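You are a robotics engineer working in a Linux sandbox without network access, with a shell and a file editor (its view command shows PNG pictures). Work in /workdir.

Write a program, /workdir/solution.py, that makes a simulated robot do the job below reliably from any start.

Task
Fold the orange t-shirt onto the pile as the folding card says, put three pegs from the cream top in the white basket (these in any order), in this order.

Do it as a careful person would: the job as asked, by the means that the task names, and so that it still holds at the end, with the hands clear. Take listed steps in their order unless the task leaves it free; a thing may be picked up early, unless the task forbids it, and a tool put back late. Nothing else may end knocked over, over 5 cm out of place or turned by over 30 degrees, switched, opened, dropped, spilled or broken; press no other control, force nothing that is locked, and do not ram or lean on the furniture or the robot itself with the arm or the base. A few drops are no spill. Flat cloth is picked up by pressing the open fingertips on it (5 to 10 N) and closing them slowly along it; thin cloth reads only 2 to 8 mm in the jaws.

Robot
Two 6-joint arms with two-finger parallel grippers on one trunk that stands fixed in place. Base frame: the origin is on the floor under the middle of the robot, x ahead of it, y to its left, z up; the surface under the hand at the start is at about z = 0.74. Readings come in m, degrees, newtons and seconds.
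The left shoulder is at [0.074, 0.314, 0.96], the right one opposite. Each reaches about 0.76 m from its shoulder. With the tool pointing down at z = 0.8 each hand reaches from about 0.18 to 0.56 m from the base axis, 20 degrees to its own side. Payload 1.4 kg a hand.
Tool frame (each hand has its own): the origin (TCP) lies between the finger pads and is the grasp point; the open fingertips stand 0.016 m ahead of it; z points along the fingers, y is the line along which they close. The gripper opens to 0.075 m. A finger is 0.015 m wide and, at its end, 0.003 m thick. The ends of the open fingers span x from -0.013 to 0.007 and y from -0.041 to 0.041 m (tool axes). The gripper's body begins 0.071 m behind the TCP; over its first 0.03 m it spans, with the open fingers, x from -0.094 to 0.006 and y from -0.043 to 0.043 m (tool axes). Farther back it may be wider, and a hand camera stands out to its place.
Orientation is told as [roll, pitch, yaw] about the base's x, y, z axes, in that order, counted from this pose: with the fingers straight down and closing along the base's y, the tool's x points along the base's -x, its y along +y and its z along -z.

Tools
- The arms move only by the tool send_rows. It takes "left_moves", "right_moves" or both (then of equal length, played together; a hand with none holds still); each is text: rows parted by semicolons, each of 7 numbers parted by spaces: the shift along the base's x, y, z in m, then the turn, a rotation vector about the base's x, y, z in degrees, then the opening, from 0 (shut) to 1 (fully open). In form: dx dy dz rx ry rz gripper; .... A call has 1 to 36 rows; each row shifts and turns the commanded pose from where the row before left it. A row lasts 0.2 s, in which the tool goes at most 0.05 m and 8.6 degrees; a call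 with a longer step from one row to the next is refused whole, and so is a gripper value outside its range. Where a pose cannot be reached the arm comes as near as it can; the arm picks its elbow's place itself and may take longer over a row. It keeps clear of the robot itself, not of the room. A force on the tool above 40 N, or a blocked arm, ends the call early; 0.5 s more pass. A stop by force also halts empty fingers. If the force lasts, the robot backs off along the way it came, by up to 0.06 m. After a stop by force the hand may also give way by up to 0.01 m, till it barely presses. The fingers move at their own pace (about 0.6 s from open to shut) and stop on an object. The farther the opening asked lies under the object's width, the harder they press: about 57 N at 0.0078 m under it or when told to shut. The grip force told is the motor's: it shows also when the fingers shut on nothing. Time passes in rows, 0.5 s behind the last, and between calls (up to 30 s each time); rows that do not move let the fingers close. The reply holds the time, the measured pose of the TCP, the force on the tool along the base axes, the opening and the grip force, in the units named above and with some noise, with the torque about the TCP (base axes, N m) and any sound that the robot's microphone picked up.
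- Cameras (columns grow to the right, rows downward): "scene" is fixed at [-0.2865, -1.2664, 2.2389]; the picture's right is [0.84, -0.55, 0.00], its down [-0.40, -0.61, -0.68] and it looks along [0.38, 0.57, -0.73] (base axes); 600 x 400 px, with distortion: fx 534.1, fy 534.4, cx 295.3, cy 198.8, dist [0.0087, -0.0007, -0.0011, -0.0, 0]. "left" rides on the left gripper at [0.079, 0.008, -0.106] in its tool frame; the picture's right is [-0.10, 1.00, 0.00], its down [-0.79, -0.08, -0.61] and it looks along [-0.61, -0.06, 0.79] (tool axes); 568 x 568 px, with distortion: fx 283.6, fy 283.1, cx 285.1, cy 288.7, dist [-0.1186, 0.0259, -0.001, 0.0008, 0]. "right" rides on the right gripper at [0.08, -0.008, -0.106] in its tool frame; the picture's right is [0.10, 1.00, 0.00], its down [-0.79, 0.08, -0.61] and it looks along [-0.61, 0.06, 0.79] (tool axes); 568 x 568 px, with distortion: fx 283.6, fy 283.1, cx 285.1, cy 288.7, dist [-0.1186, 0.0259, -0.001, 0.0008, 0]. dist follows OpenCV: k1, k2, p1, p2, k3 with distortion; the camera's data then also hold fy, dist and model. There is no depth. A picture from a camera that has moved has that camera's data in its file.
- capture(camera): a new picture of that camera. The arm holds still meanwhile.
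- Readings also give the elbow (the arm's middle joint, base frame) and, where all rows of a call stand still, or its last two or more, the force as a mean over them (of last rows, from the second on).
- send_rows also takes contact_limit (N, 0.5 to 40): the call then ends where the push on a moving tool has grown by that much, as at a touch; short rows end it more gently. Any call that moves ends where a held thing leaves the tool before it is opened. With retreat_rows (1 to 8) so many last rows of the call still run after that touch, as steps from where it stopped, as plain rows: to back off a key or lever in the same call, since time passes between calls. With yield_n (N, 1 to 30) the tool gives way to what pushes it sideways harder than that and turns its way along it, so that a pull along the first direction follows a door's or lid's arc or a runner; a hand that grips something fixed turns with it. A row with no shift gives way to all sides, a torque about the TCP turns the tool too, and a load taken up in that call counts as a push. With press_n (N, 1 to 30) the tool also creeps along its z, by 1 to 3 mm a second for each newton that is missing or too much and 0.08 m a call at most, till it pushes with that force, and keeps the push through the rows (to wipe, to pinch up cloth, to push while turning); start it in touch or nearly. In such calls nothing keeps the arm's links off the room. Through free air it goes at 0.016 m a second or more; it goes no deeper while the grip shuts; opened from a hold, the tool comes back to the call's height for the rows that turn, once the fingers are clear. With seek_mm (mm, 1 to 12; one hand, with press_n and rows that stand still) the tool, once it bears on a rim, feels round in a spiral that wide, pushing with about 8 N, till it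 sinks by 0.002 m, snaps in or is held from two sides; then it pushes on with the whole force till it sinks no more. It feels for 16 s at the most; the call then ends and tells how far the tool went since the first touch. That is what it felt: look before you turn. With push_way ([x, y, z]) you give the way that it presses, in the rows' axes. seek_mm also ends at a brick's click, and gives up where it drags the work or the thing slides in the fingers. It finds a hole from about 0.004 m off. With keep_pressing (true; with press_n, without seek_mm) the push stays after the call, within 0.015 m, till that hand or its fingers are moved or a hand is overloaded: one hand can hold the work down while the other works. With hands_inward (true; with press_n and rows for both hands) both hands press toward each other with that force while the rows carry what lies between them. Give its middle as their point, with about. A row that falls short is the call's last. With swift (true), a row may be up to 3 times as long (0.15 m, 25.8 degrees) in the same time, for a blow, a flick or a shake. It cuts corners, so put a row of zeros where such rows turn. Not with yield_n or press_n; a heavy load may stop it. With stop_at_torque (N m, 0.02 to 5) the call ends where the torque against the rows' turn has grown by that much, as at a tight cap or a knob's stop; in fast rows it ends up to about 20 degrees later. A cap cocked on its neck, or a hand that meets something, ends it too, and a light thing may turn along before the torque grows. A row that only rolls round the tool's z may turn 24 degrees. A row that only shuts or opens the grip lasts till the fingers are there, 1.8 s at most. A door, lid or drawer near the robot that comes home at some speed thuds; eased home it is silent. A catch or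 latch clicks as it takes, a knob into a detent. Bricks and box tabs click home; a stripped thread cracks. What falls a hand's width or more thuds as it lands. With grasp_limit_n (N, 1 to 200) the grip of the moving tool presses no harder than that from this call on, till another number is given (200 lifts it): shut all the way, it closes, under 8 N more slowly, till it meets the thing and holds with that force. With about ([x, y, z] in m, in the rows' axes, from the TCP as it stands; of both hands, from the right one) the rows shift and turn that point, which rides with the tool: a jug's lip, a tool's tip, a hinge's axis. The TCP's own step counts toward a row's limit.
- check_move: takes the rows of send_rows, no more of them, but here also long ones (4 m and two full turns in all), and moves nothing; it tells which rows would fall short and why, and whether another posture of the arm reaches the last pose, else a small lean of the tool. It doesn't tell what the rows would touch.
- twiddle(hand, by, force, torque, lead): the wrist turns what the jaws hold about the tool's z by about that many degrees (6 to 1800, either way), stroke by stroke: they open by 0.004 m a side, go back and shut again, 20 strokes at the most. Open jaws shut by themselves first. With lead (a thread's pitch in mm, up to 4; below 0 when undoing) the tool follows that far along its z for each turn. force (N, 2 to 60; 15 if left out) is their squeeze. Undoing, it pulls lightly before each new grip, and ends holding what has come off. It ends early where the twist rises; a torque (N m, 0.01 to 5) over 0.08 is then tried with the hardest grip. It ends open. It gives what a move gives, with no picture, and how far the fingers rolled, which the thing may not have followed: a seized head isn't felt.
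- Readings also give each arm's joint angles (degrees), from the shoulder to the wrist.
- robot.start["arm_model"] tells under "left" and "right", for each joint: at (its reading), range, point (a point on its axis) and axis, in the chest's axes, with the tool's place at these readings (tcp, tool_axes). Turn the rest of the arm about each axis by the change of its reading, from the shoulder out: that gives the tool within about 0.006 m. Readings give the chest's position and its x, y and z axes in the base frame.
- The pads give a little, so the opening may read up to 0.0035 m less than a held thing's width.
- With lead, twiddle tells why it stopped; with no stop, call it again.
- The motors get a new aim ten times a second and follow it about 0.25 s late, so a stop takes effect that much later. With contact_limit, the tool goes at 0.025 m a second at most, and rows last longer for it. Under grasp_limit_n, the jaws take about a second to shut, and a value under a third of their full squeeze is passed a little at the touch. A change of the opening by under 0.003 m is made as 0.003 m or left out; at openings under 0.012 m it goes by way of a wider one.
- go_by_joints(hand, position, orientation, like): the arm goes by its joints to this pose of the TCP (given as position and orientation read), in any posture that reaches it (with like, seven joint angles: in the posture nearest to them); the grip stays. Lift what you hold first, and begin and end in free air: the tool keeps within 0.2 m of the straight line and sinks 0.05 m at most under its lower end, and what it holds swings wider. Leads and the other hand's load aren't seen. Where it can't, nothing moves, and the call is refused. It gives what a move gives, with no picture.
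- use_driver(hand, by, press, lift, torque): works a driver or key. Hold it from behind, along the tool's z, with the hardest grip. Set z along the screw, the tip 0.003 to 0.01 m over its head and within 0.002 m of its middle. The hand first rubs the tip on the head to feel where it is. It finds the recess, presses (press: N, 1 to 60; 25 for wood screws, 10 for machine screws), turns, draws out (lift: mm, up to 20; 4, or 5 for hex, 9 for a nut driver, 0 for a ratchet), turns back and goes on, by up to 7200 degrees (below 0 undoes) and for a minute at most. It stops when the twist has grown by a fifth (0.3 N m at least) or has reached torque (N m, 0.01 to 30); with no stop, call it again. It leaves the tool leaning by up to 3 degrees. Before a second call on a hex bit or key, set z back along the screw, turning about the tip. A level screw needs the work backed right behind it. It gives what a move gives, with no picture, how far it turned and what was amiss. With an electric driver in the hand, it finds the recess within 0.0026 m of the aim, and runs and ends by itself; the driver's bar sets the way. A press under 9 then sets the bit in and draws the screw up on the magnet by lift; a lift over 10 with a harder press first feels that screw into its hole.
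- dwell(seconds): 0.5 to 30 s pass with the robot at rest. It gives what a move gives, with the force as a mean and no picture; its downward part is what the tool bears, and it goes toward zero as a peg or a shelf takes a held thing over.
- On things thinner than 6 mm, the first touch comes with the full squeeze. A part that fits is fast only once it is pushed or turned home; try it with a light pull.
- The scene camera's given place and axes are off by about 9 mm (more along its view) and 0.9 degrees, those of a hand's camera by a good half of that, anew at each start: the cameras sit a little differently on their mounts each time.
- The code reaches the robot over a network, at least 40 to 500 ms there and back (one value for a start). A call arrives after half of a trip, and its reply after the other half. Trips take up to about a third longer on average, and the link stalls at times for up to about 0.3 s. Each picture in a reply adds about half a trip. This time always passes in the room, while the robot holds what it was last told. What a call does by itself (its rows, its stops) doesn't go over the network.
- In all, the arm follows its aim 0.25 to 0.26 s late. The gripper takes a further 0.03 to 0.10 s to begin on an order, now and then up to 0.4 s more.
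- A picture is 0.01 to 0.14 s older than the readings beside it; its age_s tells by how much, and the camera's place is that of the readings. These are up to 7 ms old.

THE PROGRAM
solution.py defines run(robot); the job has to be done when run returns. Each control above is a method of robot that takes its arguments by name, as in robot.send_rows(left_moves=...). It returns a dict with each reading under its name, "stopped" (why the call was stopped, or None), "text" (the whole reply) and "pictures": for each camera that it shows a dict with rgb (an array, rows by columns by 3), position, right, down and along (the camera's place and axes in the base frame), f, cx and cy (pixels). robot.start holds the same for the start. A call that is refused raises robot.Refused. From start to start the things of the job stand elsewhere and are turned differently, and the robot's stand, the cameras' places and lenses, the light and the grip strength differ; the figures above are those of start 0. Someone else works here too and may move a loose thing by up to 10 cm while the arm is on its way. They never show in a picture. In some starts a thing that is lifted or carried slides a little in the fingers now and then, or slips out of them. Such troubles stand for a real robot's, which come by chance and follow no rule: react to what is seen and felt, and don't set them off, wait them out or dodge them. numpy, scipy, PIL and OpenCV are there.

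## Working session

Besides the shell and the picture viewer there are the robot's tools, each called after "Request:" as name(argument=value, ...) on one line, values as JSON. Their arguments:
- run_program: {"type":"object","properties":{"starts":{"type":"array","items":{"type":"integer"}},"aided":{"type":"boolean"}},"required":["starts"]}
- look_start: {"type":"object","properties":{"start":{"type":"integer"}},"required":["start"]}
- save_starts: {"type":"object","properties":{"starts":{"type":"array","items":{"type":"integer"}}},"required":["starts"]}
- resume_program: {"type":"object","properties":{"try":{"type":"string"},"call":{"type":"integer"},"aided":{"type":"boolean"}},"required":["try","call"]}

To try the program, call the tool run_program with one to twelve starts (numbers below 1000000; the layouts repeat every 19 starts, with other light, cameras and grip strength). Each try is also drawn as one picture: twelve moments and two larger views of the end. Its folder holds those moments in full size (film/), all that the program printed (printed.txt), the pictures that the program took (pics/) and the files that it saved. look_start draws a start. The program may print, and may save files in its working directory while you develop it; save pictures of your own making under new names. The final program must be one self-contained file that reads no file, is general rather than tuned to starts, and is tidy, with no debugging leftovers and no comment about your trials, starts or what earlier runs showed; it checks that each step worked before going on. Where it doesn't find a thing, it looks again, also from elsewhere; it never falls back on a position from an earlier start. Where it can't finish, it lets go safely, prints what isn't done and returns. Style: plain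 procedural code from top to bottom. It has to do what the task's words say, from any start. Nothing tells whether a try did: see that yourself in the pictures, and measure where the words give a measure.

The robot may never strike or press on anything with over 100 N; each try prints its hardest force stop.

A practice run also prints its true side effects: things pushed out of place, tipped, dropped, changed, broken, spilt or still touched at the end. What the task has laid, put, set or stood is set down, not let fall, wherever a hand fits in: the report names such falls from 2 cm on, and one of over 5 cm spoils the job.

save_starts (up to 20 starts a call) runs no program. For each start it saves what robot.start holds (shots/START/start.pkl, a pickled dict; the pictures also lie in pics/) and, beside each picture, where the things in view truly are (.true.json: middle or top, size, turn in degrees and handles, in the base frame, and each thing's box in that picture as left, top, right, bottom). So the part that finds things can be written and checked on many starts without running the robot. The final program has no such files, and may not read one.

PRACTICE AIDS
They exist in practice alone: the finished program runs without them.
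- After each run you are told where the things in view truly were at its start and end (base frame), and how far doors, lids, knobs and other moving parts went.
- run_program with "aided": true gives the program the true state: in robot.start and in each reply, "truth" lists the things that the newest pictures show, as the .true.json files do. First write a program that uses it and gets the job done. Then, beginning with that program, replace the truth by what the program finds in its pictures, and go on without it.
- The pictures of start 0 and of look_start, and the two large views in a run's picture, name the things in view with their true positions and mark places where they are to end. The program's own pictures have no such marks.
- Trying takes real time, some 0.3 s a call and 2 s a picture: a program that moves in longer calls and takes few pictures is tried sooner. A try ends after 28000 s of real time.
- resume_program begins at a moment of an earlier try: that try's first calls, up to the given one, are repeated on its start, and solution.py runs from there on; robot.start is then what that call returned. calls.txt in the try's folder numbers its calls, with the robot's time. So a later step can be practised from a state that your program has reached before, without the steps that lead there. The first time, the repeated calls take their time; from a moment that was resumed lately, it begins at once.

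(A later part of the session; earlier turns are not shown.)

```bash
cd /workdir && cat xfer.py exp.py dev.py
```

```text
# ---------------------------------------------------------------- onto the pile

def print_patches(view, packet, z):
    """The coloured patches of the print on a folded shirt, each as u and v in its frame and the number of its colour."""
    points = grid(packet, (-0.1, 0.05), (-0.13, 0.13), 0.0015)
    r, g, b = np.moveaxis(sample(view, smooth(view), points, z), -1, 0)
    kinds = (b > 0.55 * r) * (1 + (g > 0.8 * r) + (g > 1.2 * r))
    patches = []
    for kind in (1, 2, 3):
        mask = cv2.morphologyEx((kinds == kind).astype(np.uint8), cv2.MORPH_OPEN, np.ones((3, 3), np.uint8))
        _, labels, stats, _ = cv2.connectedComponentsWithStats(mask)
        patches += [np.r_[to_frame(packet, points[labels == label]).mean(0), kind]
                    for label, (left, top, width, height, area) in enumerate(stats[1:], 1)
                    if 35 < area < 300 and min(left, top) > 0 and left + width < mask.shape[1] and top + height < mask.shape[0]]
    return np.array(patches).reshape(-1, 3)


def measure_packet(job, packet):
    """The folded shirt's frame, from its middle toward its collar, and the pictures that show it."""
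    views = overview(job, packet[:2] - [0.02, 0])
    fitted = find_near(job, views, packet, PACKET, PACKET_HEIGHTS[1])
    fitted, agreeing = track(views, fitted, PACKET, np.array([True, False, True, True]), PACKET_HEIGHTS)
    say("PACKET", fitted, (fitted - packet) * 1000, agreeing)
    return fitted, views


def cheapest(places, cheap_cost, further_cost):
    """The place for which the two costs add up to least; the further one is reckoned only where it can matter."""
    best = (np.inf, None)
    for cost, place in sorted(((cheap_cost(place), place) for place in places), key=lambda pair: pair[0]):
        if cost >= best[0]:
            break
        best = min(best, (cost + further_cost(place), place), key=lambda pair: pair[0])
    say("cheapest", best[0], best[1], cheap_cost(best[1]))
    return best[1]


def turning_place(job, packet):
    """A free place for the packet, turned round, so far to the left that the pile finds room within both hands' reach."""
    points, things = filled(PACKET), things_on_table(job)
    angle = np.clip(0.2, job["pile"][2] - 0.26, job["pile"][2] + 0.26)
    wanted = max(0.08, job["pile"][1] + 0.42)
    return cheapest([np.array([x, y, np.pi + angle]) for x in np.arange(0.36, 0.51, 0.01) for y in np.arange(-0.16, 0.17, 0.01)],
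                    lambda place: 4 * abs(place[1] - wanted) + 1.5 * place[0],
                    lambda place: max(crowding(job, things, to_world(packet + share * (place - packet), points))
                                      for share in (0.3, 0.55, 0.7, 0.85, 1.0)))


def turn_packet(job, packet):
    """Slides the packet round, a quarter turn at a time, till its collar is toward the robot."""
    stage("packet")
    packet = measure_packet(job, packet)[0]
    mark(job, "half", shirt=packet)
    goal = turning_place(job, packet)
    for step in range(4):
        stage(f"round{step}")
        then = (packet + goal) / 2 if goal[2] - packet[2] > 2.0 else goal
        holds = {}
        for hand in HANDS:
            spot = SIDE[hand] * heading((np.pi - packet[2] - then[2]) / 2)
            spot *= min(0.086, 0.068 / max(abs(spot[1]), 0.1))
            holds[hand] = (spot, steady_yaw(job, hand, spot, packet, then), 0.32)
        slide(job, holds, frames_between(packet, then, CENTRE), CLOTH + 0.005, clearance=0.055)
        packet, views = measure_packet(job, then)
        mark(job, f"round{step}", shirt=packet)
        if abs(packet[2] - goal[2]) < 0.25 and np.linalg.norm(packet[:2] - goal[:2]) < 0.035:
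            return packet
    raise Trouble("the folded t-shirt does not turn round")


def look_at_pile(job, height=0.34):
    out = bearing(job["pile"][:2] - job["right"]["base"])
    return look_at(job, "right", job["pile"][:2], out + np.clip(job["pile"][2] - out, -0.35, 0.35), height)


def measure_pile(job, top, packet=None):
    """Looks at the pile again, and once more if it is not where it was thought to be; returns the picture."""
    for height in (0.34, 0.34, 0.4):
        view = look_at_pile(job, height)
        found, seen = find_shape([view], orange_votes, PILE, range(-45, 46, 5), TABLE + 0.025,
                                 None if packet is None else to_world(packet, PACKET))
        pile, agreeing = track([view], found, PILE, heights=(PILE_HEIGHTS[0], top - 0.01))
        say("PILE", pile, (pile - job["pile"]) * 1000, agreeing, "error", (pile - true_pile(job)) * 1000, seen, "stack", true_stack())
        if seen > 0.4:
            moved, job["pile"] = np.linalg.norm(pile[:2] - job["pile"][:2]), pile
            if moved < 0.04:
                return view
    raise Trouble("the pile is not to be seen")


def next_push(pile, home):
    """The length and the swing of the first of the arcs that take the pile home, and how poorly these arcs serve.

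    Pushed by its left side, the pile only goes straight away from the fingers, so it has to be steered.
    """
    distance, slant = np.linalg.norm(home[:2] - pile[:2]), wrap(bearing(home[:2] - pile[:2]) - pile[2] + np.pi / 2)
    count = int(distance / 0.14) + 1
    shares, most = (np.arange(count, 0, -1) - 0.5) / count, 2.2 * distance / count
    slope = np.vstack([shares * distance / 0.008, np.ones(count) / 0.12, np.eye(count) / 0.25])
    wanted = np.r_[slant * distance / 0.008, (home[2] - pile[2]) / 0.12, np.zeros(count)]
    swings = np.clip(np.linalg.lstsq(slope, wanted, rcond=None)[0], -most, most)
    return distance / count * np.cos(slant - shares @ swings), swings[0], np.linalg.norm(slope @ swings - wanted)


def laying_place(job, packet):
    """A free place beside the packet where both hands reach over the pile, and from where it can be pushed back."""
    home, things, points = job["pile"], things_on_table(job)[1:], filled(PILE)

    def awkward(place):
        twist = place[2] - bearing(to_world(place, [-0.13, -0.15]) - job["right"]["base"])
        near = np.linalg.norm(to_world(place, [-0.14, -LANE]) - job["right"]["base"])
        far = np.linalg.norm(to_world(place, [0.12, LANE]) - job["left"]["base"])
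        return (0.3 * np.linalg.norm(place[:2] - home[:2]) + 0.2 * abs(place[2] - home[2]) + 0.12 * next_push(place, home)[2] ** 2
                + 0.8 * max(twist - 0.4, 0.0) + 10 * max(0.228 - near, 0.0) + 6 * max(far - 0.6, 0.0) + 12 * max(far - 0.7, 0.0)
                + 3 * max(0.25 - to_world(place, PILE)[:, 0].min(), 0.0))

    def crowded(place):
        return (crowding(job, [(packet, PACKET[1] + 0.02)], to_world(place, points))
                + max(crowding(job, things, to_world(home + share * (place - home), points)) for share in (0.2, 0.4, 0.7, 1.0)))

    place = cheapest([np.array([x, y, home[2] + swing]) for x in np.arange(0.35, 0.51, 0.015) for y in np.arange(-0.36, -0.05, 0.01)
                      for swing in np.arange(-0.075, 0.46, 0.075)], awkward, crowded)
    say("laying place", place, place - home, "left reach", round(np.linalg.norm(to_world(place, [0.12, LANE]) - job["left"]["base"]), 3), "plan", np.array(next_push(place, home)), "strain", round(strain(job, side_by_side(place, 0.11, PILE_TOP + 0.02)), 2))
    return place


def draw_pile(job, packet):
    """Slides the pile to where both hands reach over it."""
    goal = laying_place(job, packet)
    for _ in range(3):
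        yaw = bearing(job["pile"][:2] - job["right"]["base"])
        travel(job, {"right": over(job, "right", job["pile"], tool_axes(yaw), 0.12) + (1.0,)})
        swing = (goal[2] - job["pile"][2] - 0.4 * (goal[1] - job["pile"][1])) / 0.6
        slide(job, {"right": (CENTRE, yaw, 0.0)}, frames_between(job["pile"], np.r_[goal[:2], job["pile"][2] + swing], CENTRE),
              PILE_TOP + 0.001, 0.07, 0.05, 8.0)
        job["pile"] = goal
        stage("drawn")
        view = measure_pile(job, PILE_TOP, packet)
        if np.linalg.norm(job["pile"][:2] - goal[:2]) < 0.03:
            break
    views = [view] + overview(job, job["pile"][:2])
    say("BOTH", (track(views, job["pile"], PILE, heights=PILE_HEIGHTS)[0] - true_pile(job)) * 1000)
    job["pile"] = track(views, job["pile"], PILE, heights=PILE_HEIGHTS)[0]
    mark(job, "drawn", pile=job["pile"])


def take_packet(job, packet):
    """Pinches the packet by the corners of its open end, which is toward the robot; returns what pinch_end does."""
    stage("end")
    for least in (0.0049, 0.0041):
        packet, views = measure_packet(job, packet)
        mark(job, "end", shirt=packet)
        held = pinch_end(job, views, shifted(packet, 0.1) - [0, 0, np.pi], dict(OPEN_END, **VAR["open end"]), least)
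        if held is not None:
            return held
    raise Trouble("the fingers do not get hold of the folded t-shirt")


def turn_over(job, packet):
    """Lifts the packet by its open end and lays it on the pile, fold first, so that its print comes up."""
    first, aside, v = take_packet(job, packet)
    near, far = shifted(job["pile"], -0.1145 - VAR["behind"], aside), shifted(job["pile"], VAR["landing"], aside)
    high, top, taut = PILE_TOP + 0.205, PILE_TOP + 0.16, v + 0.003
    carry_end(job, [(shifted(first, 0.3 * z), CLOTH + z, min(v + 0.03 * z, taut)) for z in np.linspace(0.016, high - CLOTH, 11)])
    say("hanging", [job["reply"][hand + "_width"] for hand in HANDS], [job["reply"][hand + "_gripper_force"] for hand in HANDS])
    snap(job, "hanging", "right", "left")
    carry_end(job, [(step, high, taut) for step in frames_between(shifted(first, 0.3 * (high - CLOTH)), near, CENTRE)[1:]]
              + [(near, z, taut) for z in np.linspace(high, top, 4)])
    say("over", *miss(job, HANDS))
    carry_end(job, arch(near, far, top, PILE_TOP + VAR["rest"], taut, 1.8))
    say("landed", *miss(job, HANDS), true_on_pile())
    let_go(job, {hand: VAR["stroke"] * heading(far[2] + SIDE[hand] * VAR["flip fan"]) for hand in HANDS}, 0.33)


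def pat(job, hand, frame, spots, floor):
    """Presses the cloth down with the open fingertips at these spots of the frame."""
    legs = []
    for spot in spots:
        tip, axes = within_reach(job, hand, at(to_world(frame, spot), floor), tool_axes(frame[2]))
        above = within_reach(job, hand, tip + 0.055 * UP, axes) + (0.7,)
        legs += [(FAST, {hand: above}), (0.02, {hand: (tip, axes, 0.7)}), (FAST, {}), (FAST, {hand: above})]
    move(job, *legs)


def push_pile(job, length, swing):
    """Pushes the pile along this arc with the open fingertips low against its left side."""
    hand, pile = "right", job["pile"]
    frames = [np.r_[pile[:2] + share * length * heading(pile[2] - np.pi / 2 + share * swing / 2), pile[2] + share * swing]
              for share in np.linspace(0, 1, int(length / 0.02) + 3)]
    spot = np.array([np.clip(-0.022 * swing / length, -0.05, 0.05), PILE[1, 1] + 0.004])
    stations = ([(pile, 0.03, 0.09), (pile, 0.03, 0.0)] + [(frame, 0.0, 0.0) for frame in frames]
                + [(frames[-1], 0.025, 0.003), (frames[-1], 0.03, 0.09)])
    ways = [[(at(to_world(frame, spot + [0, off]), TABLE + low + z), tool_axes(frame[2] + yaw, lean)) for frame, off, z in stations]
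            for yaw, lean, low in ((np.pi / 2, -0.3, 0.014), (-np.pi / 2, 0.66, 0.019))]
    poses = min(ways, key=lambda poses: max(strain(job, {hand: pose}) for pose in (poses[1], poses[-3])))
    say("push", np.array([length, swing]), [[round(float(strain(job, {hand: pose})), 2) for pose in (poses[1], poses[-3])] for poses in ways])
    poses = [within_reach(job, hand, *pose) + (1.0,) for pose in poses]
    travel(job, {hand: poses[0]})
    move(job, (0.025, {hand: poses[1]}))
    trim(job, [hand])
    for part in np.array_split(np.arange(1, len(poses) - 2), 2):
        carry(job, {hand: [poses[i] for i in part]})
        say("pushed", *miss(job, [hand]))
        trim(job, [hand], 0.7 * UP)
    move(job, (0.02, {hand: poses[-2]}), (FAST, {hand: poses[-1]}))
    job["pile"] = frames[-1]


def push_home(job, home):
    """Pushes the pile back to where it stood, a stretch at a time; tells whether it is there."""
    stage("home")
    known = job["pile"]
    measure_pile(job, PILE_TOP + 0.022)
    skew = np.array([0, 0, np.clip(job["pile"][2] - known[2], -0.15, 0.15)])
    for _ in range(7):
        job["pile"] = job["pile"] - skew
        length, swing, _ = next_push(job["pile"], home)
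        if length < 0.012:
            break
        push_pile(job, length, swing)
        measure_pile(job, PILE_TOP + 0.022)
    say("HOME", (job["pile"] - home) * 1000, "true", (true_pile(job) - job["true home"]) * 1000, true_on_pile())
    mark(job, "home", pile=job["pile"])
    return np.linalg.norm(job["pile"][:2] - home[:2]) < 0.045 and abs(job["pile"][2] - home[2]) < 0.45


def check_laid(job):
    """Makes sure that the shirt lies on the pile with its print up, and says so if it does not lie square."""
    view = look_at_pile(job)
    points = grid(job["pile"], (-0.18, 0.18), (-0.16, 0.16), 0.004)
    uv = to_frame(job["pile"], points[sample(view, orange_mask(view), points, PILE_TOP) > 0])
    outside = (np.abs(uv) > PILE[1] + 0.02).any(1).sum()
    patches = print_patches(view, job["pile"], PILE_TOP + 0.018)
    mark(job, "patted", pile=job["pile"])
    say("SQUARE", len(patches), outside, "true", true_on_pile(), "pile", (true_pile(job) - job["pile"]) * 1000)
    if len(patches) < 3:
        raise Trouble("the t-shirt does not lie on the pile with its print up")
    if outside > 20:
        print("Not done well: a part of the t-shirt sticks out from the pile.")


def free_hands(job):
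    for hand in HANDS:
        put_down(job, hand, TABLE)


def lay_on_pile(job, packet):
    """Draws the pile near, turns the packet over onto it, pats it flat and pushes the pile back."""
    stage("pile")
    measure_pile(job, PILE_TOP, packet)
    home = job["pile"]
    job["true home"] = true_pile(job)  # dev
    try:
        draw_pile(job, packet)
        turn_over(job, packet)
        park(job, ["left"])
        stage("done")  # dev
        look_at_pile(job)  # dev
        mark(job, "done", pile=job["pile"])
        say("DONE", true_on_pile())
        pat(job, "right", job["pile"], [[0, -0.05], [0, 0], [0, 0.05], [-0.075, 0.045], [-0.075, -0.045], [0.07, -0.045], [0.07, 0.045]],
            PILE_TOP + 0.002)
        stage("patted")
        check_laid(job)
    except Trouble:
        free_hands(job)
        park(job, ["left"])
        raise
    finally:
        if not push_home(job, home):
            print("Not done: the pile is not back in its place.")


BASE = {"short": 0.03, "fan": 0.25, "inset": 0.031, "half trim": 0.6, "open end": {}, "behind": 0.028, "landing": 0.066, "rest": 0.016,
        "stroke": 1.1, "flip fan": 0.1, "cloth": True, "pegs": True}
VARIANTS = {}


def run(robot):
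    job = begin(robot)
    VAR.update(BASE, **VARIANTS.get(start_number(), {}))
    say("variant", VAR)
    steps = ["the t-shirt is not folded onto the pile", "the pegs are not in the basket"]
    try:
        shirt = survey(job)
        job["true0"] = truth_frame(truth("orange t-shirt"))  # dev
        stage("around")
        find_things(job, shirt)
        mark(job, "survey", shirt=shirt)
        if VAR["cloth"]:  # dev
            strip, views = turn_strip(job, fold_sides(job, shirt))
            lay_on_pile(job, turn_packet(job, half_fold(job, strip, views)))
        steps.pop(0)
        if VAR["pegs"]:  # dev
            gather_pegs(job)
    except (Trouble, robot.Refused) as trouble:
        print(f"Not done: {' and '.join(steps)}, as {trouble}.")
        say("TROUBLE", traceback.format_exc()[-900:])
        free_hands(job)
    park(job, HANDS)


# ================================================================ development only
import os, pickle, time, sys, traceback
np.set_printoptions(precision=4, suppress=True, linewidth=200)
LOG, T0, JOB = [], time.time(), {}
def say(*a):
    with open("say.txt", "a") as f: print(*a, file=f)
class Spy:
    def __init__(self, robot):
        self.robot, self.start, self.n, self.refused = robot, robot.start, 0, robot.Refused
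        self.Refused = robot.Refused
        LOG.append(("start", {}, robot.start))
    def __getattr__(self, name):
        def call(**kw):
            r = getattr(self.robot, name)(**kw); self.n += 1
            LOG.append((name, kw, r))
            if "t" in r:
                extra = [l for l in r["text"].split("\n") if any(w in l for w in ("reach", "sound", "heard", "itself", "left the", "slid"))]
                say(f"  #{self.n} {name} {[k for k in kw if 'moves' not in k]} t={r['t']} wall={time.time()-T0:.0f} stop={r['stopped']}", *[f"| {h[0]} {r[h+'_position']} F{r[h+'_force']} w{r[h+'_width']} {r[h+'_gripper_force']}" for h in HANDS if h + "_moves" in kw], *extra)
            return r
        return call
def start_number():
    return int(os.getcwd().split("start")[-1].split("_")[0])
def truth(name):
    for _, _, r in LOG[::-1]:
        for t in r.get("truth", []):
            if t["name"] == name and "centre" in t: return t
def truth_frame(T):
    c = np.array(T['own_corners'])[:, :2]; o = (c[0] + c[1]) / 2; u = (c[2] + c[3]) / 2 - o
    v = (c[0] - c[1]) + (c[3] - c[2]); u2 = np.array([v[1], -v[0]]); u = u2 * np.sign(u2 @ u)
    return np.r_[o, bearing(u)]
SHOTS, STAGE = [], ["survey"]
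def stage(tag): STAGE[0] = tag
def snap(job, tag, *names):
    for n in names: keep(look(job, n), tag=tag)
def keep(*views, tag=None):
    for v in views: SHOTS.append((tag or STAGE[0], {k: x for k, x in v.items() if k not in ("smooth", "edges", "tint")}))
def miss(job, hands):
    out = []
    for h in hands:
        tip, axes = true_pose(job, h)
        out += [h[0], np.round((tip - job[h]["goal"][0]) * 1000, 1), "rot", np.round(np.degrees(axes.T @ turn_vector(axes @ job[h]["goal"][1].T)), 1)]
    return out
def as_mine(job, t, turn_by=0):
    return np.r_[to_world(job["first"], to_frame(job["true0"], np.array((t.get("centre") or t["top"])[:2]))), wrap(np.radians(t["yaw"] + turn_by) + wrap(job["first"][2] - job["true0"][2]))]
def all_truth(): return [t for _, _, r in LOG for t in r.get("truth", [])]
def true_pile(job):
    T = [t for t in all_truth() if t["name"] == "folded orange t-shirt" and "centre" in t and t["centre"][2] > 0.76]
    return as_mine(job, T[-1], 90) if T and "true0" in job else np.zeros(3)
def true_on_pile():
    A = [t for t in all_truth() if "centre" in t]; P = [t for t in A if t["name"] == "folded orange t-shirt" and t["centre"][2] > .76]; S = [t for t in A if t["name"] == "orange t-shirt"][-1]
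    if not P: return None
    f = np.r_[P[-1]["centre"][:2], np.radians(P[-1]["yaw"] + 90)]; C = 1000 * to_frame(f, np.array(S["corners"])); C = C[np.argsort(np.arctan2(C[:, 1], C[:, 0]))]
    return (1000 * to_frame(f, np.array(S["centre"]))).round().tolist(), round(1000 * bearing(C[1] - C[0] + C[2] - C[3])), round(1000 * (bearing(C[3] - C[0]) - np.pi / 2)), "top", round(1000 * (S["top_z"] - .782))
def true_stack():
    A = [t for t in all_truth() if t["name"] == "folded orange t-shirt" and "centre" in t]; P = [t for t in A if t["centre"][2] > .76]; Q = [t for t in A if t["centre"][2] < .76]
    return (np.round(1000 * to_frame(np.r_[P[-1]["centre"][:2], np.radians(P[-1]["yaw"] + 90)], np.array(Q[-1]["centre"]))), Q[-1]["yaw"] - P[-1]["yaw"]) if P and Q else None
def true_peg(job, found):
    T = [as_mine(job, t) for t in LOG[-1][2].get("truth", []) if t["name"] == "peg"]
    return min([(found - t)[:2] * 1000 for t in T], key=np.linalg.norm) if T else None
def mark(job, tag, **extra):
    state = {k: v for k, v in job.items() if k not in ("robot", "reply", "opening views")}
    pickle.dump((job["robot"].n, state, extra), open(f"mark_{tag}.pkl", "wb"))
    say("MARK", tag, "call", job["robot"].n)
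_run = run
def run(robot):
    try:
        _run(Spy(robot))
    except Exception:
        say(traceback.format_exc()); print(traceback.format_exc()[-300:])
    finally:
        pickle.dump(SHOTS, open("shots.pkl", "wb"))
        pickle.dump([(a, b, {k: v for k, v in c.items() if k != "pictures"}) for a, b, c in LOG], open("log.pkl", "wb"))
def mock_patch(m):
    global track, fold_line, find_shape, blue_things
    fold_line = lambda *a, **k: np.poly1d([0.092])
    track = lambda views, frame, *a, **k: (frame, 100)
    _find = find_shape
    find_shape = lambda views, votes, outline, *a: (JOB.get('job', {}).get('pile', m.pile), 1.0) if outline is PILE else (m.basket, 1.0) if outline is BASKET else _find(views, votes, outline, *a)
    blue_things = lambda view: [(p.copy(), PEG) for p in m.pegs] + m.trays
    global unfolded_parts, print_patches, find_near, within_reach, true_on_pile
    global check_laid
    unfolded_parts = check_laid = lambda *a: {}
    true_on_pile = lambda: 0
    print_patches = lambda view, f, z: np.c_[np.full(6, 0.07 + 0.01 * (z > 0.79)), np.linspace(-0.06, 0.06, 6), [1, 2, 3, 1, 2, 3]]
    find_near = lambda job, views, frame, *a: frame
    _within = within_reach
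    def within_reach(job, hand, tip, axes, *a):
        out = _within(job, hand, tip, axes, *a); caller = sys._getframe(1).f_code.co_name; gap = np.linalg.norm(out[0] - tip)
        if gap > 0.005 and caller in ("place", "pose", "fold_over", "carry_end", "end_grasp", "pat", "push_pile", "let_go"):
            if os.environ.get("V"): print(STAGE[0], caller, hand, tip, out[0] - tip, np.degrees(inverse(job[hand], tip, axes)[0]).round())
            m.short[STAGE[0], caller, hand] = max(round(gap * 1000), m.short.get((STAGE[0], caller, hand), 0))
        return out
    m.short = {}
    global edges_facing, begin
    edges_facing = lambda *a: np.array([[0, LANE], [0, -LANE]] * 3)
    _begin = begin
    def begin(robot):
        JOB["job"] = _begin(robot); return JOB["job"]
    global set_down
    _set = set_down
    def set_down(job, *a):
        p = _set(job, *a); m.pegs[m.last] = p.copy(); return p
    global pick_peg
    _pick = pick_peg
    def pick_peg(job, hand, peg):
        m.last = int(np.argmin([np.linalg.norm((p - peg)[:2]) for p in m.pegs])); m.width = 0.012; return _pick(job, hand, peg)
def profile(job, tag):
    P = job["pile"]; axes = tool_axes(P[2] - np.pi / 2, 0.62)
    travel(job, {"left": within_reach(job, "left", at(to_world(P, [0, 0.2]), 0.9), axes) + (1.0,)})
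    travel(job, {"left": within_reach(job, "left", at(to_world(P, [0, 0.2]), 0.805), axes) + (1.0,)})
    snap(job, tag, "left"); lift_off(job, ["left"], 0.1)
```

```bash
cd /workdir && cat pegs.py; cat ed.py; cat fin.py
```

```text
# ---------------------------------------------------------------- the pegs

def hand_points(tip, axes, opening):
    """Points on the fingers, the gripper's body and its camera."""
    fingers = [[x, side * (opening / 2 + 0.004 + 0.2 * back), -back] for back in np.arange(0, 0.085, 0.012)
               for x in (-0.013 - 0.3 * back, 0.007) for side in (-1, 1)]
    body = [[x, y, -0.087] for x in np.linspace(-0.094, 0.006, 6) for y in (-0.048, 0, 0.048)]
    camera = [[x, y, -0.1] for x in (0.04, 0.06, 0.08, 0.104) for y in (-0.026, 0, 0.026)]
    return tip + np.array(fingers + body + camera) @ axes.T


def boxes_around(job, peg=None):
    """All that stands on the table but this peg, as (frame, half length and half width, top)."""
    basket, (length, width) = job["basket"], BASKET[1] - 0.005
    walls = [(np.r_[to_world(basket, middle), basket[2]], np.array(half), BASKET_RIM) for side in (-1, 1)
             for middle, half in (([side * length, 0], [0.006, width]), ([0, side * width], [length, 0.006]))]
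    return (walls + [(job["pile"], PILE[1] + 0.01, PILE_TOP + 0.045)] + [thing + (TABLE + 0.03,) for thing in job["others"]]
            + [(other, PEG, TABLE + 0.016) for other in job["pegs"] if other is not peg])


def room_for(boxes, points):
    return min(np.c_[np.abs(to_frame(frame, points)) - half, points[:, 2] - top].max(1).min() for frame, half, top in boxes)


def tried_at(job, peg):
    """The tool's axes in the grasps that have failed at this place."""
    return [axes for tip, axes in job["tried"] if np.linalg.norm(tip[:2] - peg[:2]) < 0.04]


def peg_grasp(job, hand, peg):
    """The pose that takes the peg by its sides, keeping off its neighbours and off whatever stands beyond it."""
    boxes, best = boxes_around(job, peg), (np.inf, None)
    far = np.linalg.norm(job["basket"][:2] - job["left"]["base"])
    later_lean = np.clip(4 * (far - 0.52), 0, 0.7) if hand == "left" else 0.0
    outermost = [peg[0] > 0.42, SIDE[hand] * (peg[1] - to_world(job["first"], MIDDLE)[1]) > 0.5]
    ways = [(0.6 * abs(lean - later_lean) + 3 * abs(roll) + 1.2 * abs(skew) + 25 * abs(along), yaw + skew, lean, roll, along)
            for yaw in (peg[2], peg[2] + np.pi) for skew in (0, -0.25, 0.25, -0.5, 0.5) for lean in np.arange(-0.6, 0.71, 0.1)
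            for roll in np.arange(-0.3, 0.31, 0.1) for along in (0, -0.015, 0.015)]
    for cost, yaw, lean, roll, along in sorted(ways):
        tip, axes = at(to_world(peg, [along, 0]), TABLE + 0.001), tool_axes(yaw, lean, roll)
        if cost < best[0] and reaches(job, hand, tip, axes, 0.09) and reaches(job, hand, tip + 0.04 * UP, axes):
            points = hand_points(tip, axes, PEG_OPENING)
            wrist = np.array([tip - 0.182 * axes[:, 2], true_forward(job[hand], inverse(job[hand], tip, axes)[0])[2][3]])
            beyond = [np.maximum((part - tip)[:, :2] * [1, SIDE[hand]] - slack, 0).max(0) for part, slack in ((points, 0.05), (wrist, 0.02))]
            cost += (80 * max(0.0, 0.01 - room_for(boxes, points)) + (15 * beyond[0] + 30 * beyond[1]) @ outermost
                     + sum(max(0.0, 1.5 - 3 * np.linalg.norm(turn_vector(axes @ tried.T))) for tried in tried_at(job, peg)))
            best = min(best, (cost, (tip, axes)), key=lambda pair: pair[0])
    say("peg grasp", hand, peg, best[0])
    if best[1] is None:
        raise Trouble("a peg is out of reach")
    return best[1]


def over(job, hand, tip, axes, height):
    return within_reach(job, hand, at(tip, TABLE + height), axes, 0.8)


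def still_there(job, hand, peg):
    """Looks at the peg from where the hand is, notes its place and tells whether it lies about as was thought."""
    view = look(job, hand)
    keep(view, tag="peg")
    seen = [frame for frame, half in blue_things(view) if 0.018 < half[0] < 0.052 and half[1] < 0.022
            and not in_basket(job, frame) and np.linalg.norm(frame[:2] - peg[:2]) < 0.16]
    if not seen:
        say("peg not seen")
        return False
    found = min(seen, key=lambda frame: np.linalg.norm(frame[:2] - peg[:2]))
    change = np.r_[found[:2] - peg[:2], wrap(found[2] - peg[2], np.pi)]
    say("peg seen", found, change * 1000)
    peg += change
    return np.linalg.norm(change[:2]) < 0.02 and abs(change[2]) < 0.25


def approach_peg(job, hand, peg):
    """Brings the open fingers low over the peg, looking at it on the way; returns the pose that takes it."""
    grip = (PEG_OPENING / FULL_OPEN,)
    for _ in range(4):
        tip, axes = peg_grasp(job, hand, peg)
        if not travel(job, {hand: over(job, hand, tip, axes, 0.11) + grip}):
            job["tried"].append((tip, axes))
        elif still_there(job, hand, peg):
            (tip, axes), before = peg_grasp(job, hand, peg), peg.copy()
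            job["tried"].append((tip, axes))
            if (travel(job, {hand: over(job, hand, tip, axes, 0.08) + grip})
                    and move(job, (0.03, {hand: over(job, hand, tip, axes, 0.04) + grip})) and still_there(job, hand, peg)):
                return tip + at(peg - before, lowest_corner(axes, PEG_OPENING)), axes
            lift_off(job, [hand], 0.07)
    raise Trouble("the hand does not get to a peg")


def pick_peg(job, hand, peg):
    """Takes the peg and lifts it; returns its outline in the tool's axes."""
    feel_down(job, hand, *approach_peg(job, hand, peg), PEG_OPENING / FULL_OPEN)
    tip, axes = job[hand]["goal"]
    if abs(axes[2, 1]) > 0.08:
        play(job, {hand: [(tip - abs(axes[2, 1]) * (PEG_OPENING - opening) * 0.7 * UP, axes, opening / FULL_OPEN)
                          for opening in (0.034, 0.026)]})
    shut(job, [hand], 30)
    tip, axes = true_pose(job, hand)
    say("peg held", job["reply"][hand + "_width"], job["reply"][hand + "_gripper_force"], *miss(job, [hand]))
    if not 0.006 < job["reply"][hand + "_width"] < 0.024:
        raise Trouble("the fingers missed a peg")
    move(job, (0.025, {hand: over(job, hand, tip, axes, 0.04) + (0.0,)}), (FAST, {hand: over(job, hand, tip, axes, 0.11) + (0.0,)}))
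    job["pegs"], job["tried"] = [other for other in job["pegs"] if other is not peg], job["tried"][:-1]
    frame, level = np.r_[tip[:2], bearing(axes[:, 1]) - np.pi / 2], tip[2] - lowest_corner(axes, 2 * PEG[1])
    outline = np.array([at(to_world(frame, [u, v]), level) for u in np.linspace(-PEG[0], PEG[0], 7) for v in (-PEG[1], PEG[1])])
    return (outline - tip) @ axes


def in_basket(job, peg):
    return clearance([(job["basket"], BASKET[1])], peg[None, :2]) < 0


def leaning_to(job, hand, tip, axes):
    """The axes leaned away from the arm's base just enough to reach this place; None if that is not enough."""
    across = np.cross(at(unit(tip[:2] - job[hand]["base"]), 0), UP)
    leaned = (turn(lean * across) @ axes for lean in np.arange(0, 0.91, 0.05))
    return next((axes for axes in leaned if reaches(job, hand, tip, axes, 0.07)), None)


def resting_pose(job, hand, outline, spots, floor):
    """The pose that lets the held peg down most gently at one of the spots, with the hand clear of all else."""
    boxes, best = boxes_around(job), (np.inf, None)
    normal = np.linalg.svd(outline - outline.mean(0))[2][2]
    level = turn(np.arccos(abs(normal[2])) * unit(np.cross(normal * -np.sign(normal[2]), [0, 0, -1])))
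    for rank, spot in enumerate(spots):
        for swing in (0, 0.4, -0.4, 0.8, -0.8, 1.2, -1.2, 1.55, -1.55):
            cost, yaw = 0.0015 * rank + 0.05 * abs(swing), bearing(spot - job[hand]["base"]) + swing
            axes = leaning_to(job, hand, at(spot, floor), tool_axes(yaw) @ level) if cost < best[0] else None
            if axes is None:
                continue
            peg, fingers = at(spot, 0) + outline @ axes.T, hand_points(at(spot, 0), axes, 0.03)
            points = np.vstack([fingers, peg * [1, 1, 0]])
            z = max([floor + 0.001 - peg[:, 2].mean(), TABLE - fingers[:, 2].min()]
                    + [top + 0.003 - np.min(points[np.all(np.abs(to_frame(frame, points)) < half + 0.013, axis=1), 2], initial=1)
                       for frame, half, top in boxes])
            drop = z + peg[:, 2].mean() - floor
            if drop < 0.035:
                best = min(best, (cost + 30 * drop + 8 * np.ptp(peg[:, 2]), (at(spot, z), axes), drop, np.ptp(peg[:, 2])), key=lambda pair: pair[0])
    say("resting", hand, best[0], best[1] and (best[1][0], "drop", round(best[2] * 1000), "tilt", round(best[3] * 1000), "lean", round(np.degrees(np.arccos(-best[1][1][2, 2]))), "yaw", round(np.degrees(bearing(best[1][1][:, 1])) - 90)))
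    return best[1]


def check_held(job, hand):
    if not holding(job, [hand], 0.005):
        raise Trouble("a peg has slipped out of the fingers")


def set_down(job, hand, outline, tip, axes):
    """Lowers the held peg toward this pose till it rests, lets go and rises; returns the peg's frame."""
    check_held(job, hand)
    feel_down(job, hand, tip, axes, 0.0)
    check_held(job, hand)
    play(job, {hand: [job[hand]["goal"] + (grip,) for grip in (0.25, 0.4, 0.4)]})
    say("set down", (true_pose(job, hand)[0] - tip) * 1000)
    move(job, (0.025, {hand: over(job, hand, tip, axes, 0.06) + (0.4,)}), (FAST, {hand: over(job, hand, tip, axes, 0.12) + (0.4,)}))
    job["pegs"].append(np.r_[tip[:2], bearing(axes @ (outline[-1] - outline[1]))])
    return job["pegs"][-1]


def basket_spots(job, hand):
    spots = grid(job["basket"], (-0.06, 0.061), (-0.072, 0.073), 0.012).reshape(-1, 2)
    return sorted(spots, key=lambda spot: np.linalg.norm(spot - job["basket"][:2]) + 0.3 * np.linalg.norm(spot - job[hand]["base"]))


def put_in_basket(job, hand, outline):
    """Takes the held peg over the basket, makes sure that the basket is still there and lays the peg in it."""
    for _ in range(3):
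        pose = resting_pose(job, hand, outline, basket_spots(job, hand), BASKET_FLOOR)
        if pose is None:
            raise Trouble("the basket is out of reach")
        travel(job, {hand: over(job, hand, *pose, 0.12) + (0.0,)})
        check_held(job, hand)
        view = look(job, hand)
        keep(view, tag="basket")
        basket, seen = find_basket(job, [view])
        say("basket seen", basket, seen, (basket - job["basket"]) * 1000)
        if seen < 0.3 or np.linalg.norm(basket[:2] - job["basket"][:2]) < 0.025:
            break
        job["basket"] = basket
    set_down(job, hand, outline, *pose)


def park(job, hands):
    y = to_world(job["first"], MIDDLE)[1] if "first" in job else 0.0
    travel(job, {hand: within_reach(job, hand, np.array([0.28, y / 2 + SIDE[hand] * 0.32, 0.98]), tool_axes(0.0)) + (1.0,) for hand in hands})


def hand_over(job, outline):
    """Lays the peg that the right hand holds on a free place that the left hand reaches."""
    things = things_on_table(job)
    spots = [np.array([x, y]) for x in np.arange(max(job["edge"] + 0.09, 0.3), 0.48, 0.03) for y in np.arange(-0.12, 0.13, 0.03)]
    spots.sort(key=lambda spot: max(np.linalg.norm(spot - job[hand]["base"]) for hand in HANDS)
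               + 5 * max(0.0, 0.11 - clearance(things, spot[None])))
    pose = resting_pose(job, "right", outline, spots[:6], TABLE)
    if pose is None:
        raise Trouble("there is no free place to hand a peg over")
    travel(job, {"right": over(job, "right", *pose, 0.11) + (0.0,)})
    peg = set_down(job, "right", outline, *pose)
    park(job, ["right"])
    return peg


def bring_peg(job, peg):
    """Brings one peg into the basket, from the right hand to the left by way of the table where need be."""
    if np.linalg.norm(peg[:2] - job["left"]["base"]) > max(0.55, np.linalg.norm(peg[:2] - job["right"]["base"])):
        park(job, ["left"])
        peg = hand_over(job, pick_peg(job, "right", peg))
    put_in_basket(job, "left", pick_peg(job, "left", peg))


def gather_pegs(job):
    """Brings pegs to the basket till three are in it and the pictures show no loose one."""
    laid = 0
    for round_ in range(7):
        stage("pegs")
        views = look_around(job, round_ // 2)
        basket, seen = find_basket(job, views)
        if seen > 0.3:
            job["basket"] = basket
        views.append(look_at(job, "left", job["basket"][:2], 0.0, 0.26))
        job["basket"], seen = find_basket(job, views)
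        job["pegs"], job["others"] = find_pegs(views)
        loose = [peg for peg in job["pegs"] if not in_basket(job, peg)]
        say("ROUND", round_, job["basket"], seen, job["pegs"], len(loose))
        if seen < 0.3:
            continue
        if not loose and max(laid, len(job["pegs"])) >= 3:
            return
        park(job, HANDS)
        for peg in sorted(loose, key=lambda peg: (len(tried_at(job, peg)), -peg[1])):
            try:
                bring_peg(job, peg)
                laid += 1
            except Trouble as trouble:
                print("Trying again:", trouble)
                say("TROUBLE", trouble, traceback.format_exc()[-900:])
                free_hands(job)
                break
    raise Trouble("not all three pegs are in the basket")
import re
def sub(f,a,b,n=1):
    s=open(f).read(); assert s.count(a)>=1,(f,a[:60])
    if n==1: assert s.count(a)==1,(f,a[:60],s.count(a))
    open(f,'w').write(s.replace(a,b))
def func(f,name,new):
    s=open(f).read(); m=re.search(r'^def '+name+r'\(.*?(?=^def |^# ----|^[A-Z_]+ = |\Z)',s,re.S|re.M); assert m,name
    tail=m.group(0)[len(m.group(0).rstrip('\n')):]
    open(f,'w').write(s[:m.start()]+(new.strip('\n')+tail if new else '')+s[m.end():])
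# fin.py runs... : true end state of the shirt in the top pile shirt's frame (mm)
import pickle,sys,numpy as np
from core import *
np.set_printoptions(precision=0,suppress=True,linewidth=200)
for run in sys.argv[1:]:
    L=pickle.load(open(run+'/log.pkl','rb')); A=[t for _,_,c in L for t in c.get('truth',[]) if 'centre' in t]
    P=[t for t in A if t['name']=='folded orange t-shirt' and t['centre'][2]>.76]; S=[t for t in A if t['name']=='orange t-shirt'][-1]
    if not P: print(run,'no pile'); continue
    f=np.r_[P[-1]['centre'][:2],np.radians(P[-1]['yaw']+90)]; F=lambda p:np.round(1000*to_frame(f,np.array(p))).astype(int).tolist()
    if len(sys.argv)==2: print(S)
    C=np.array(F(S['corners'])); C=C[np.argsort(np.arctan2(C[:,1],C[:,0]))]
    print(run[-9:],'centre',F(S['centre']),'neck',F(S['neck']),'corners(nr,fr,fl,nl)',C.tolist(),'top',round(1000*(S['top_z']-.782)),'low',round(1000*(min(c[2] for c in S['corners']+S['own_corners'])-.782)),'pile moved',np.round(1000*(np.array(P[-1]['centre'][:2])-P[0]['centre'][:2])),P[-1]['yaw']-P[0]['yaw'])
```

```bash
cd /workdir && for s in 70 71 25; do echo == $s; awk '/MARK survey/,/MARK half/' runs/026_start$s/say.txt | grep -vE '^  #|line|above|unfolded|near 0|cheapest' | sed -E 's/ rot \[[^]]*\]//g' | cut -c1-210; done
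```

```text
== 70
MARK survey call 25
grasp left 0.0 0.7 lean 18 yaw 58
grasp right 0.0 0.0 lean 0 yaw -82
down l [-1.5  3.4 -2.5] r [ 0.9 -1.4 -0.8]
pinched [0.0029, 0.0032] [51.2, 52.0] l [ 2.1  0.4 -2.1] r [ 8.5  0.  -0.7]
end l [ 0.3 -7.1  4.1] r [ 3.7 -0.9  3. ]
NEAR [0.0663 0.0727]
MARK near call 36
far flap place 0.08073078544712195 [-0.1409  0.06  ] 90.0
down l [1.3 0.4 0.8] r [1.1 0.6 1.4]
slid l [11.2 -7.6  1.8] r [12.9 -3.2  0. ]
slid l [ 0.7 -1.9  1.9] r [ 0.9  0.5 -0.1]
SLID [11.797   1.68   27.6769]
MARK slid call 44
grasp left 0.0 0.28 lean 25 yaw -72
grasp right 0.0 0.0 lean 0 yaw -268
down l [-2.   1.7 -2.3] r [-1.3  2.1  0.2]
pinched [0.0018, 0.0029] [46.6, 59.7] l [-9.  -0.1 -2. ] r [-0.3  2.   0.2]
end l [-2.3 -1.4 -1.7] r [-2.4 -2.7  0.2]
WIDTH [0.1529 0.1686] [0.0092 0.0111]
MARK far call 52
folding place 0.27460960654561584 [ 0.2412 -0.1152  0.15  ] [0.1286 0.    ] (array([ 0.3   , -0.0275]), np.float64(0.6247381714401006))
down r [-1.8  0.5 -1.1] l [ 0.4 -0.1  1.8]
slid r [ 0.6 -1.1  2.3] l [-3.3  9.3  1.3]
slid r [ 0.5 -0.6  1.8] l [ 4.5 -2.   2.2]
WIDTH [0.1554 0.1658] [0.0075 0.0115]
TURNED [ 5.3387 -5.0047 49.0621]
MARK turned call 60
WIDTH [0.1522 0.1594] [ 0.0003 -0.0007]
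END 0.055 {'left': array([-4.1966, -3.2577, -2.5226]), 'right': array([1.6878, 2.2483, 2.927 ])}
down l [-2.   1.7 -0.1] r [-2.8 -2.  -1.2]
pinched [0.0058, 0.004] [56.6, 47.4] l [ 0.7  2.1 -0.9] r [ 2.2 -0.5 -0.7]
WIDTH [0.182  0.1806] [-0.0245 -0.0141]
NECK [0.3068 0.0109] 0.07984032738956465
half end l [-2.1 -3.5  2.1] r [-1.   5.7  5.8]
PACKET [ 0.4801 -0.0867  0.2772] [ 11.8649 -15.8409  -1.7247] 189
MARK half call 71
== 71
MARK survey call 25
grasp left 0.0 0.28 lean 5 yaw -93
grasp right 0.0 0.0 lean 0 yaw -77
down l [0.3 0.2 0.4] r [-2.5  0.7 -0.8]
pinched [0.0023, 0.0023] [59.9, 60.1] l [ 4.5  1.5 -0.1] r [ 4.9  2.5 -0.2]
end l [ 0.9  0.6 -2.1] r [2.9 1.6 4.2]
NEAR [0.0781 0.0945]
MARK near call 36
far flap place 0.4696130421657403 [-0.1265  0.08  ] 110.62648062470961
down l [-1.2  2.4 -0. ] r [-0.3  0.6  1.4]
slid l [11.8 -6.1  3. ] r [ 8.3 -7.1  1.8]
slid l [ 1.3 -1.2  3.2] r [ 1.6 -0.   2.4]
SLID [10.3482  1.0327  5.9391]
MARK slid call 44
grasp left 0.0 0.28 lean 32 yaw -53
grasp right 0.0 0.4 lean 39 yaw -46
down l [-2.9  1.7 -4.2] r [-4.2  1.4 -1.2]
pinched [0.0012, 0.0028] [59.5, 46.1] l [-7.7 -1.6 -4.3] r [-4.1  0.1 -0.7]
grasp left 0.012 0.28 lean 30 yaw -53
down l [-2.4  4.2 -3.1]
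pinched [0.0018] [59.6] l [-5.1  2.8 -3.7]
end l [0.7 0.3 1.7] r [ 0.4 -4.1  2.4]
WIDTH [0.1668 0.2013] [-0.0012 -0.0007]
MARK far call 57
folding place 0.6237915055053914 [ 0.2833 -0.1422  0.15  ] [0.0754 0.    ] (array([ 0.26, -0.01]), np.float64(0.6349395752752696))
down r [-1.   0.8  1. ] l [ 0.5 -0.   2.1]
slid r [ 2.4 -0.3  4.4] l [-6.1  6.6  0.6]
slid r [3.1 1.4 5.2] l [ 3.1 -2.1  1.1]
WIDTH [0.1649 0.1971] [-0.0061  0.0074]
TURNED [ 25.2814 -20.9889 169.58  ]
MARK turned call 65
WIDTH [0.1668 0.1749] [0.0173 0.0011]
END 0.055 {'left': array([0.3158, 4.188 , 4.879 ]), 'right': array([-5.102 , -1.3735,  0.6427])}
down l [-1.8  0.9  2.2] r [-4.1  0.7  0.9]
pinched [0.0051, 0.0041] [56.9, 59.4] l [-3.8  0.2  1.4] r [4.  3.5 1.5]
WIDTH [0.1981 0.1919] [-0.0016  0.0083]
NECK [0.3131 0.0247] 0.10518066304493973
half end l [-2.8 -7.2  5. ] r [-2.8  0.3  6. ]
PACKET [ 0.5471 -0.0819  0.4767] [21.8983 -7.5908 51.9744] 211
MARK half call 76
== 25
MARK survey call 25
grasp left 0.0 0.0 lean 0 yaw -86
grasp right 0.0 0.28 lean 0 yaw -250
down l [-2.4 -0.1  0.5] r [-2.9 -0.4 -1.1]
pinched [0.0029, 0.0025] [55.5, 55.6] l [4.2 0.2 0.5] r [-1.5 -0.  -1.7]
end l [ 0.4 -0.4  2.6] r [0.4 1.8 3. ]
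NEAR [0.0762 0.0972]
MARK near call 36
far flap place 0.011999999999999993 [-0.1635  0.02  ] 270.0
down l [ 0.6 -1.   1.3] r [ 1.3 -0.2  0.5]
slid l [12.1 -4.2  3.1] r [12.3  0.3  0.2]
slid l [ 3.2 -2.8  3.4] r [3.3 0.9 0.1]
SLID [ 24.7202   0.1815 -52.3521]
MARK slid call 44
grasp left 0.0 0.0 lean 0 yaw -93
grasp right 0.0 0.28 lean 21 yaw 71
down l [-1.7 -0.6  0.4] r [-2.6 -0.3 -1.1]
pinched [0.0032, 0.0022] [55.6, 55.8] l [-2.1 -0.1  0.1] r [-7.6  1.8 -1.5]
end l [-2.9  2.1 -0.9] r [0.5 4.3 0.1]
WIDTH [0.1551 0.1964] [-0.0065  0.0007]
MARK far call 52
folding place 0.602 [ 0.2753 -0.0118 -0.3   ] [ 0.1369 -0.02  ] (array([0.34 , 0.045]), np.float64(0.5993073374108344))
down l [-1.5  0.7  0.9] r [ 0.9 -0.6 -0.5]
slid l [2.9 1.5 4.4] r [-0.5 -6.3  4.2]
slid l [2.1 0.  3.5] r [ 1.6 -1.8  3.5]
WIDTH [0.1791 0.1881] [ 0.0006 -0.0009]
TURNED [ 13.2534  18.9034 -92.829 ]
MARK turned call 60
WIDTH [0.1733 0.1841] [ 0.0003 -0.0006]
END 0.05835215343528587 {'left': array([-3.2418, -2.64  , -0.2049]), 'right': array([-1.4254,  0.3918,  3.8635])}
down l [-2.1  1.1  0.4] r [-1.8 -2.2 -1.5]
pinched [0.005, 0.0043] [56.0, 55.9] l [ 3.8 -2.6  0.9] r [ 3.4 -4.1 -1.1]
WIDTH [0.1986 0.1965] [ 0.001  -0.0031]
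NECK [ 0.317  -0.0109] -0.010583641373284769
half end l [-5.3 -3.3  1.2] r [2.  3.5 3.9]
PACKET [ 0.5123 -0.0922 -0.4557] [  8.672    0.7072 -52.321 ] 224
MARK half call 71
```

```bash
cd /workdir && python3 sv.py v/a.png 8 near,slid,far,turned runs/026_start70 runs/026_start71 runs/026_start25 runs/026_start46
```

```text
(no output)
```

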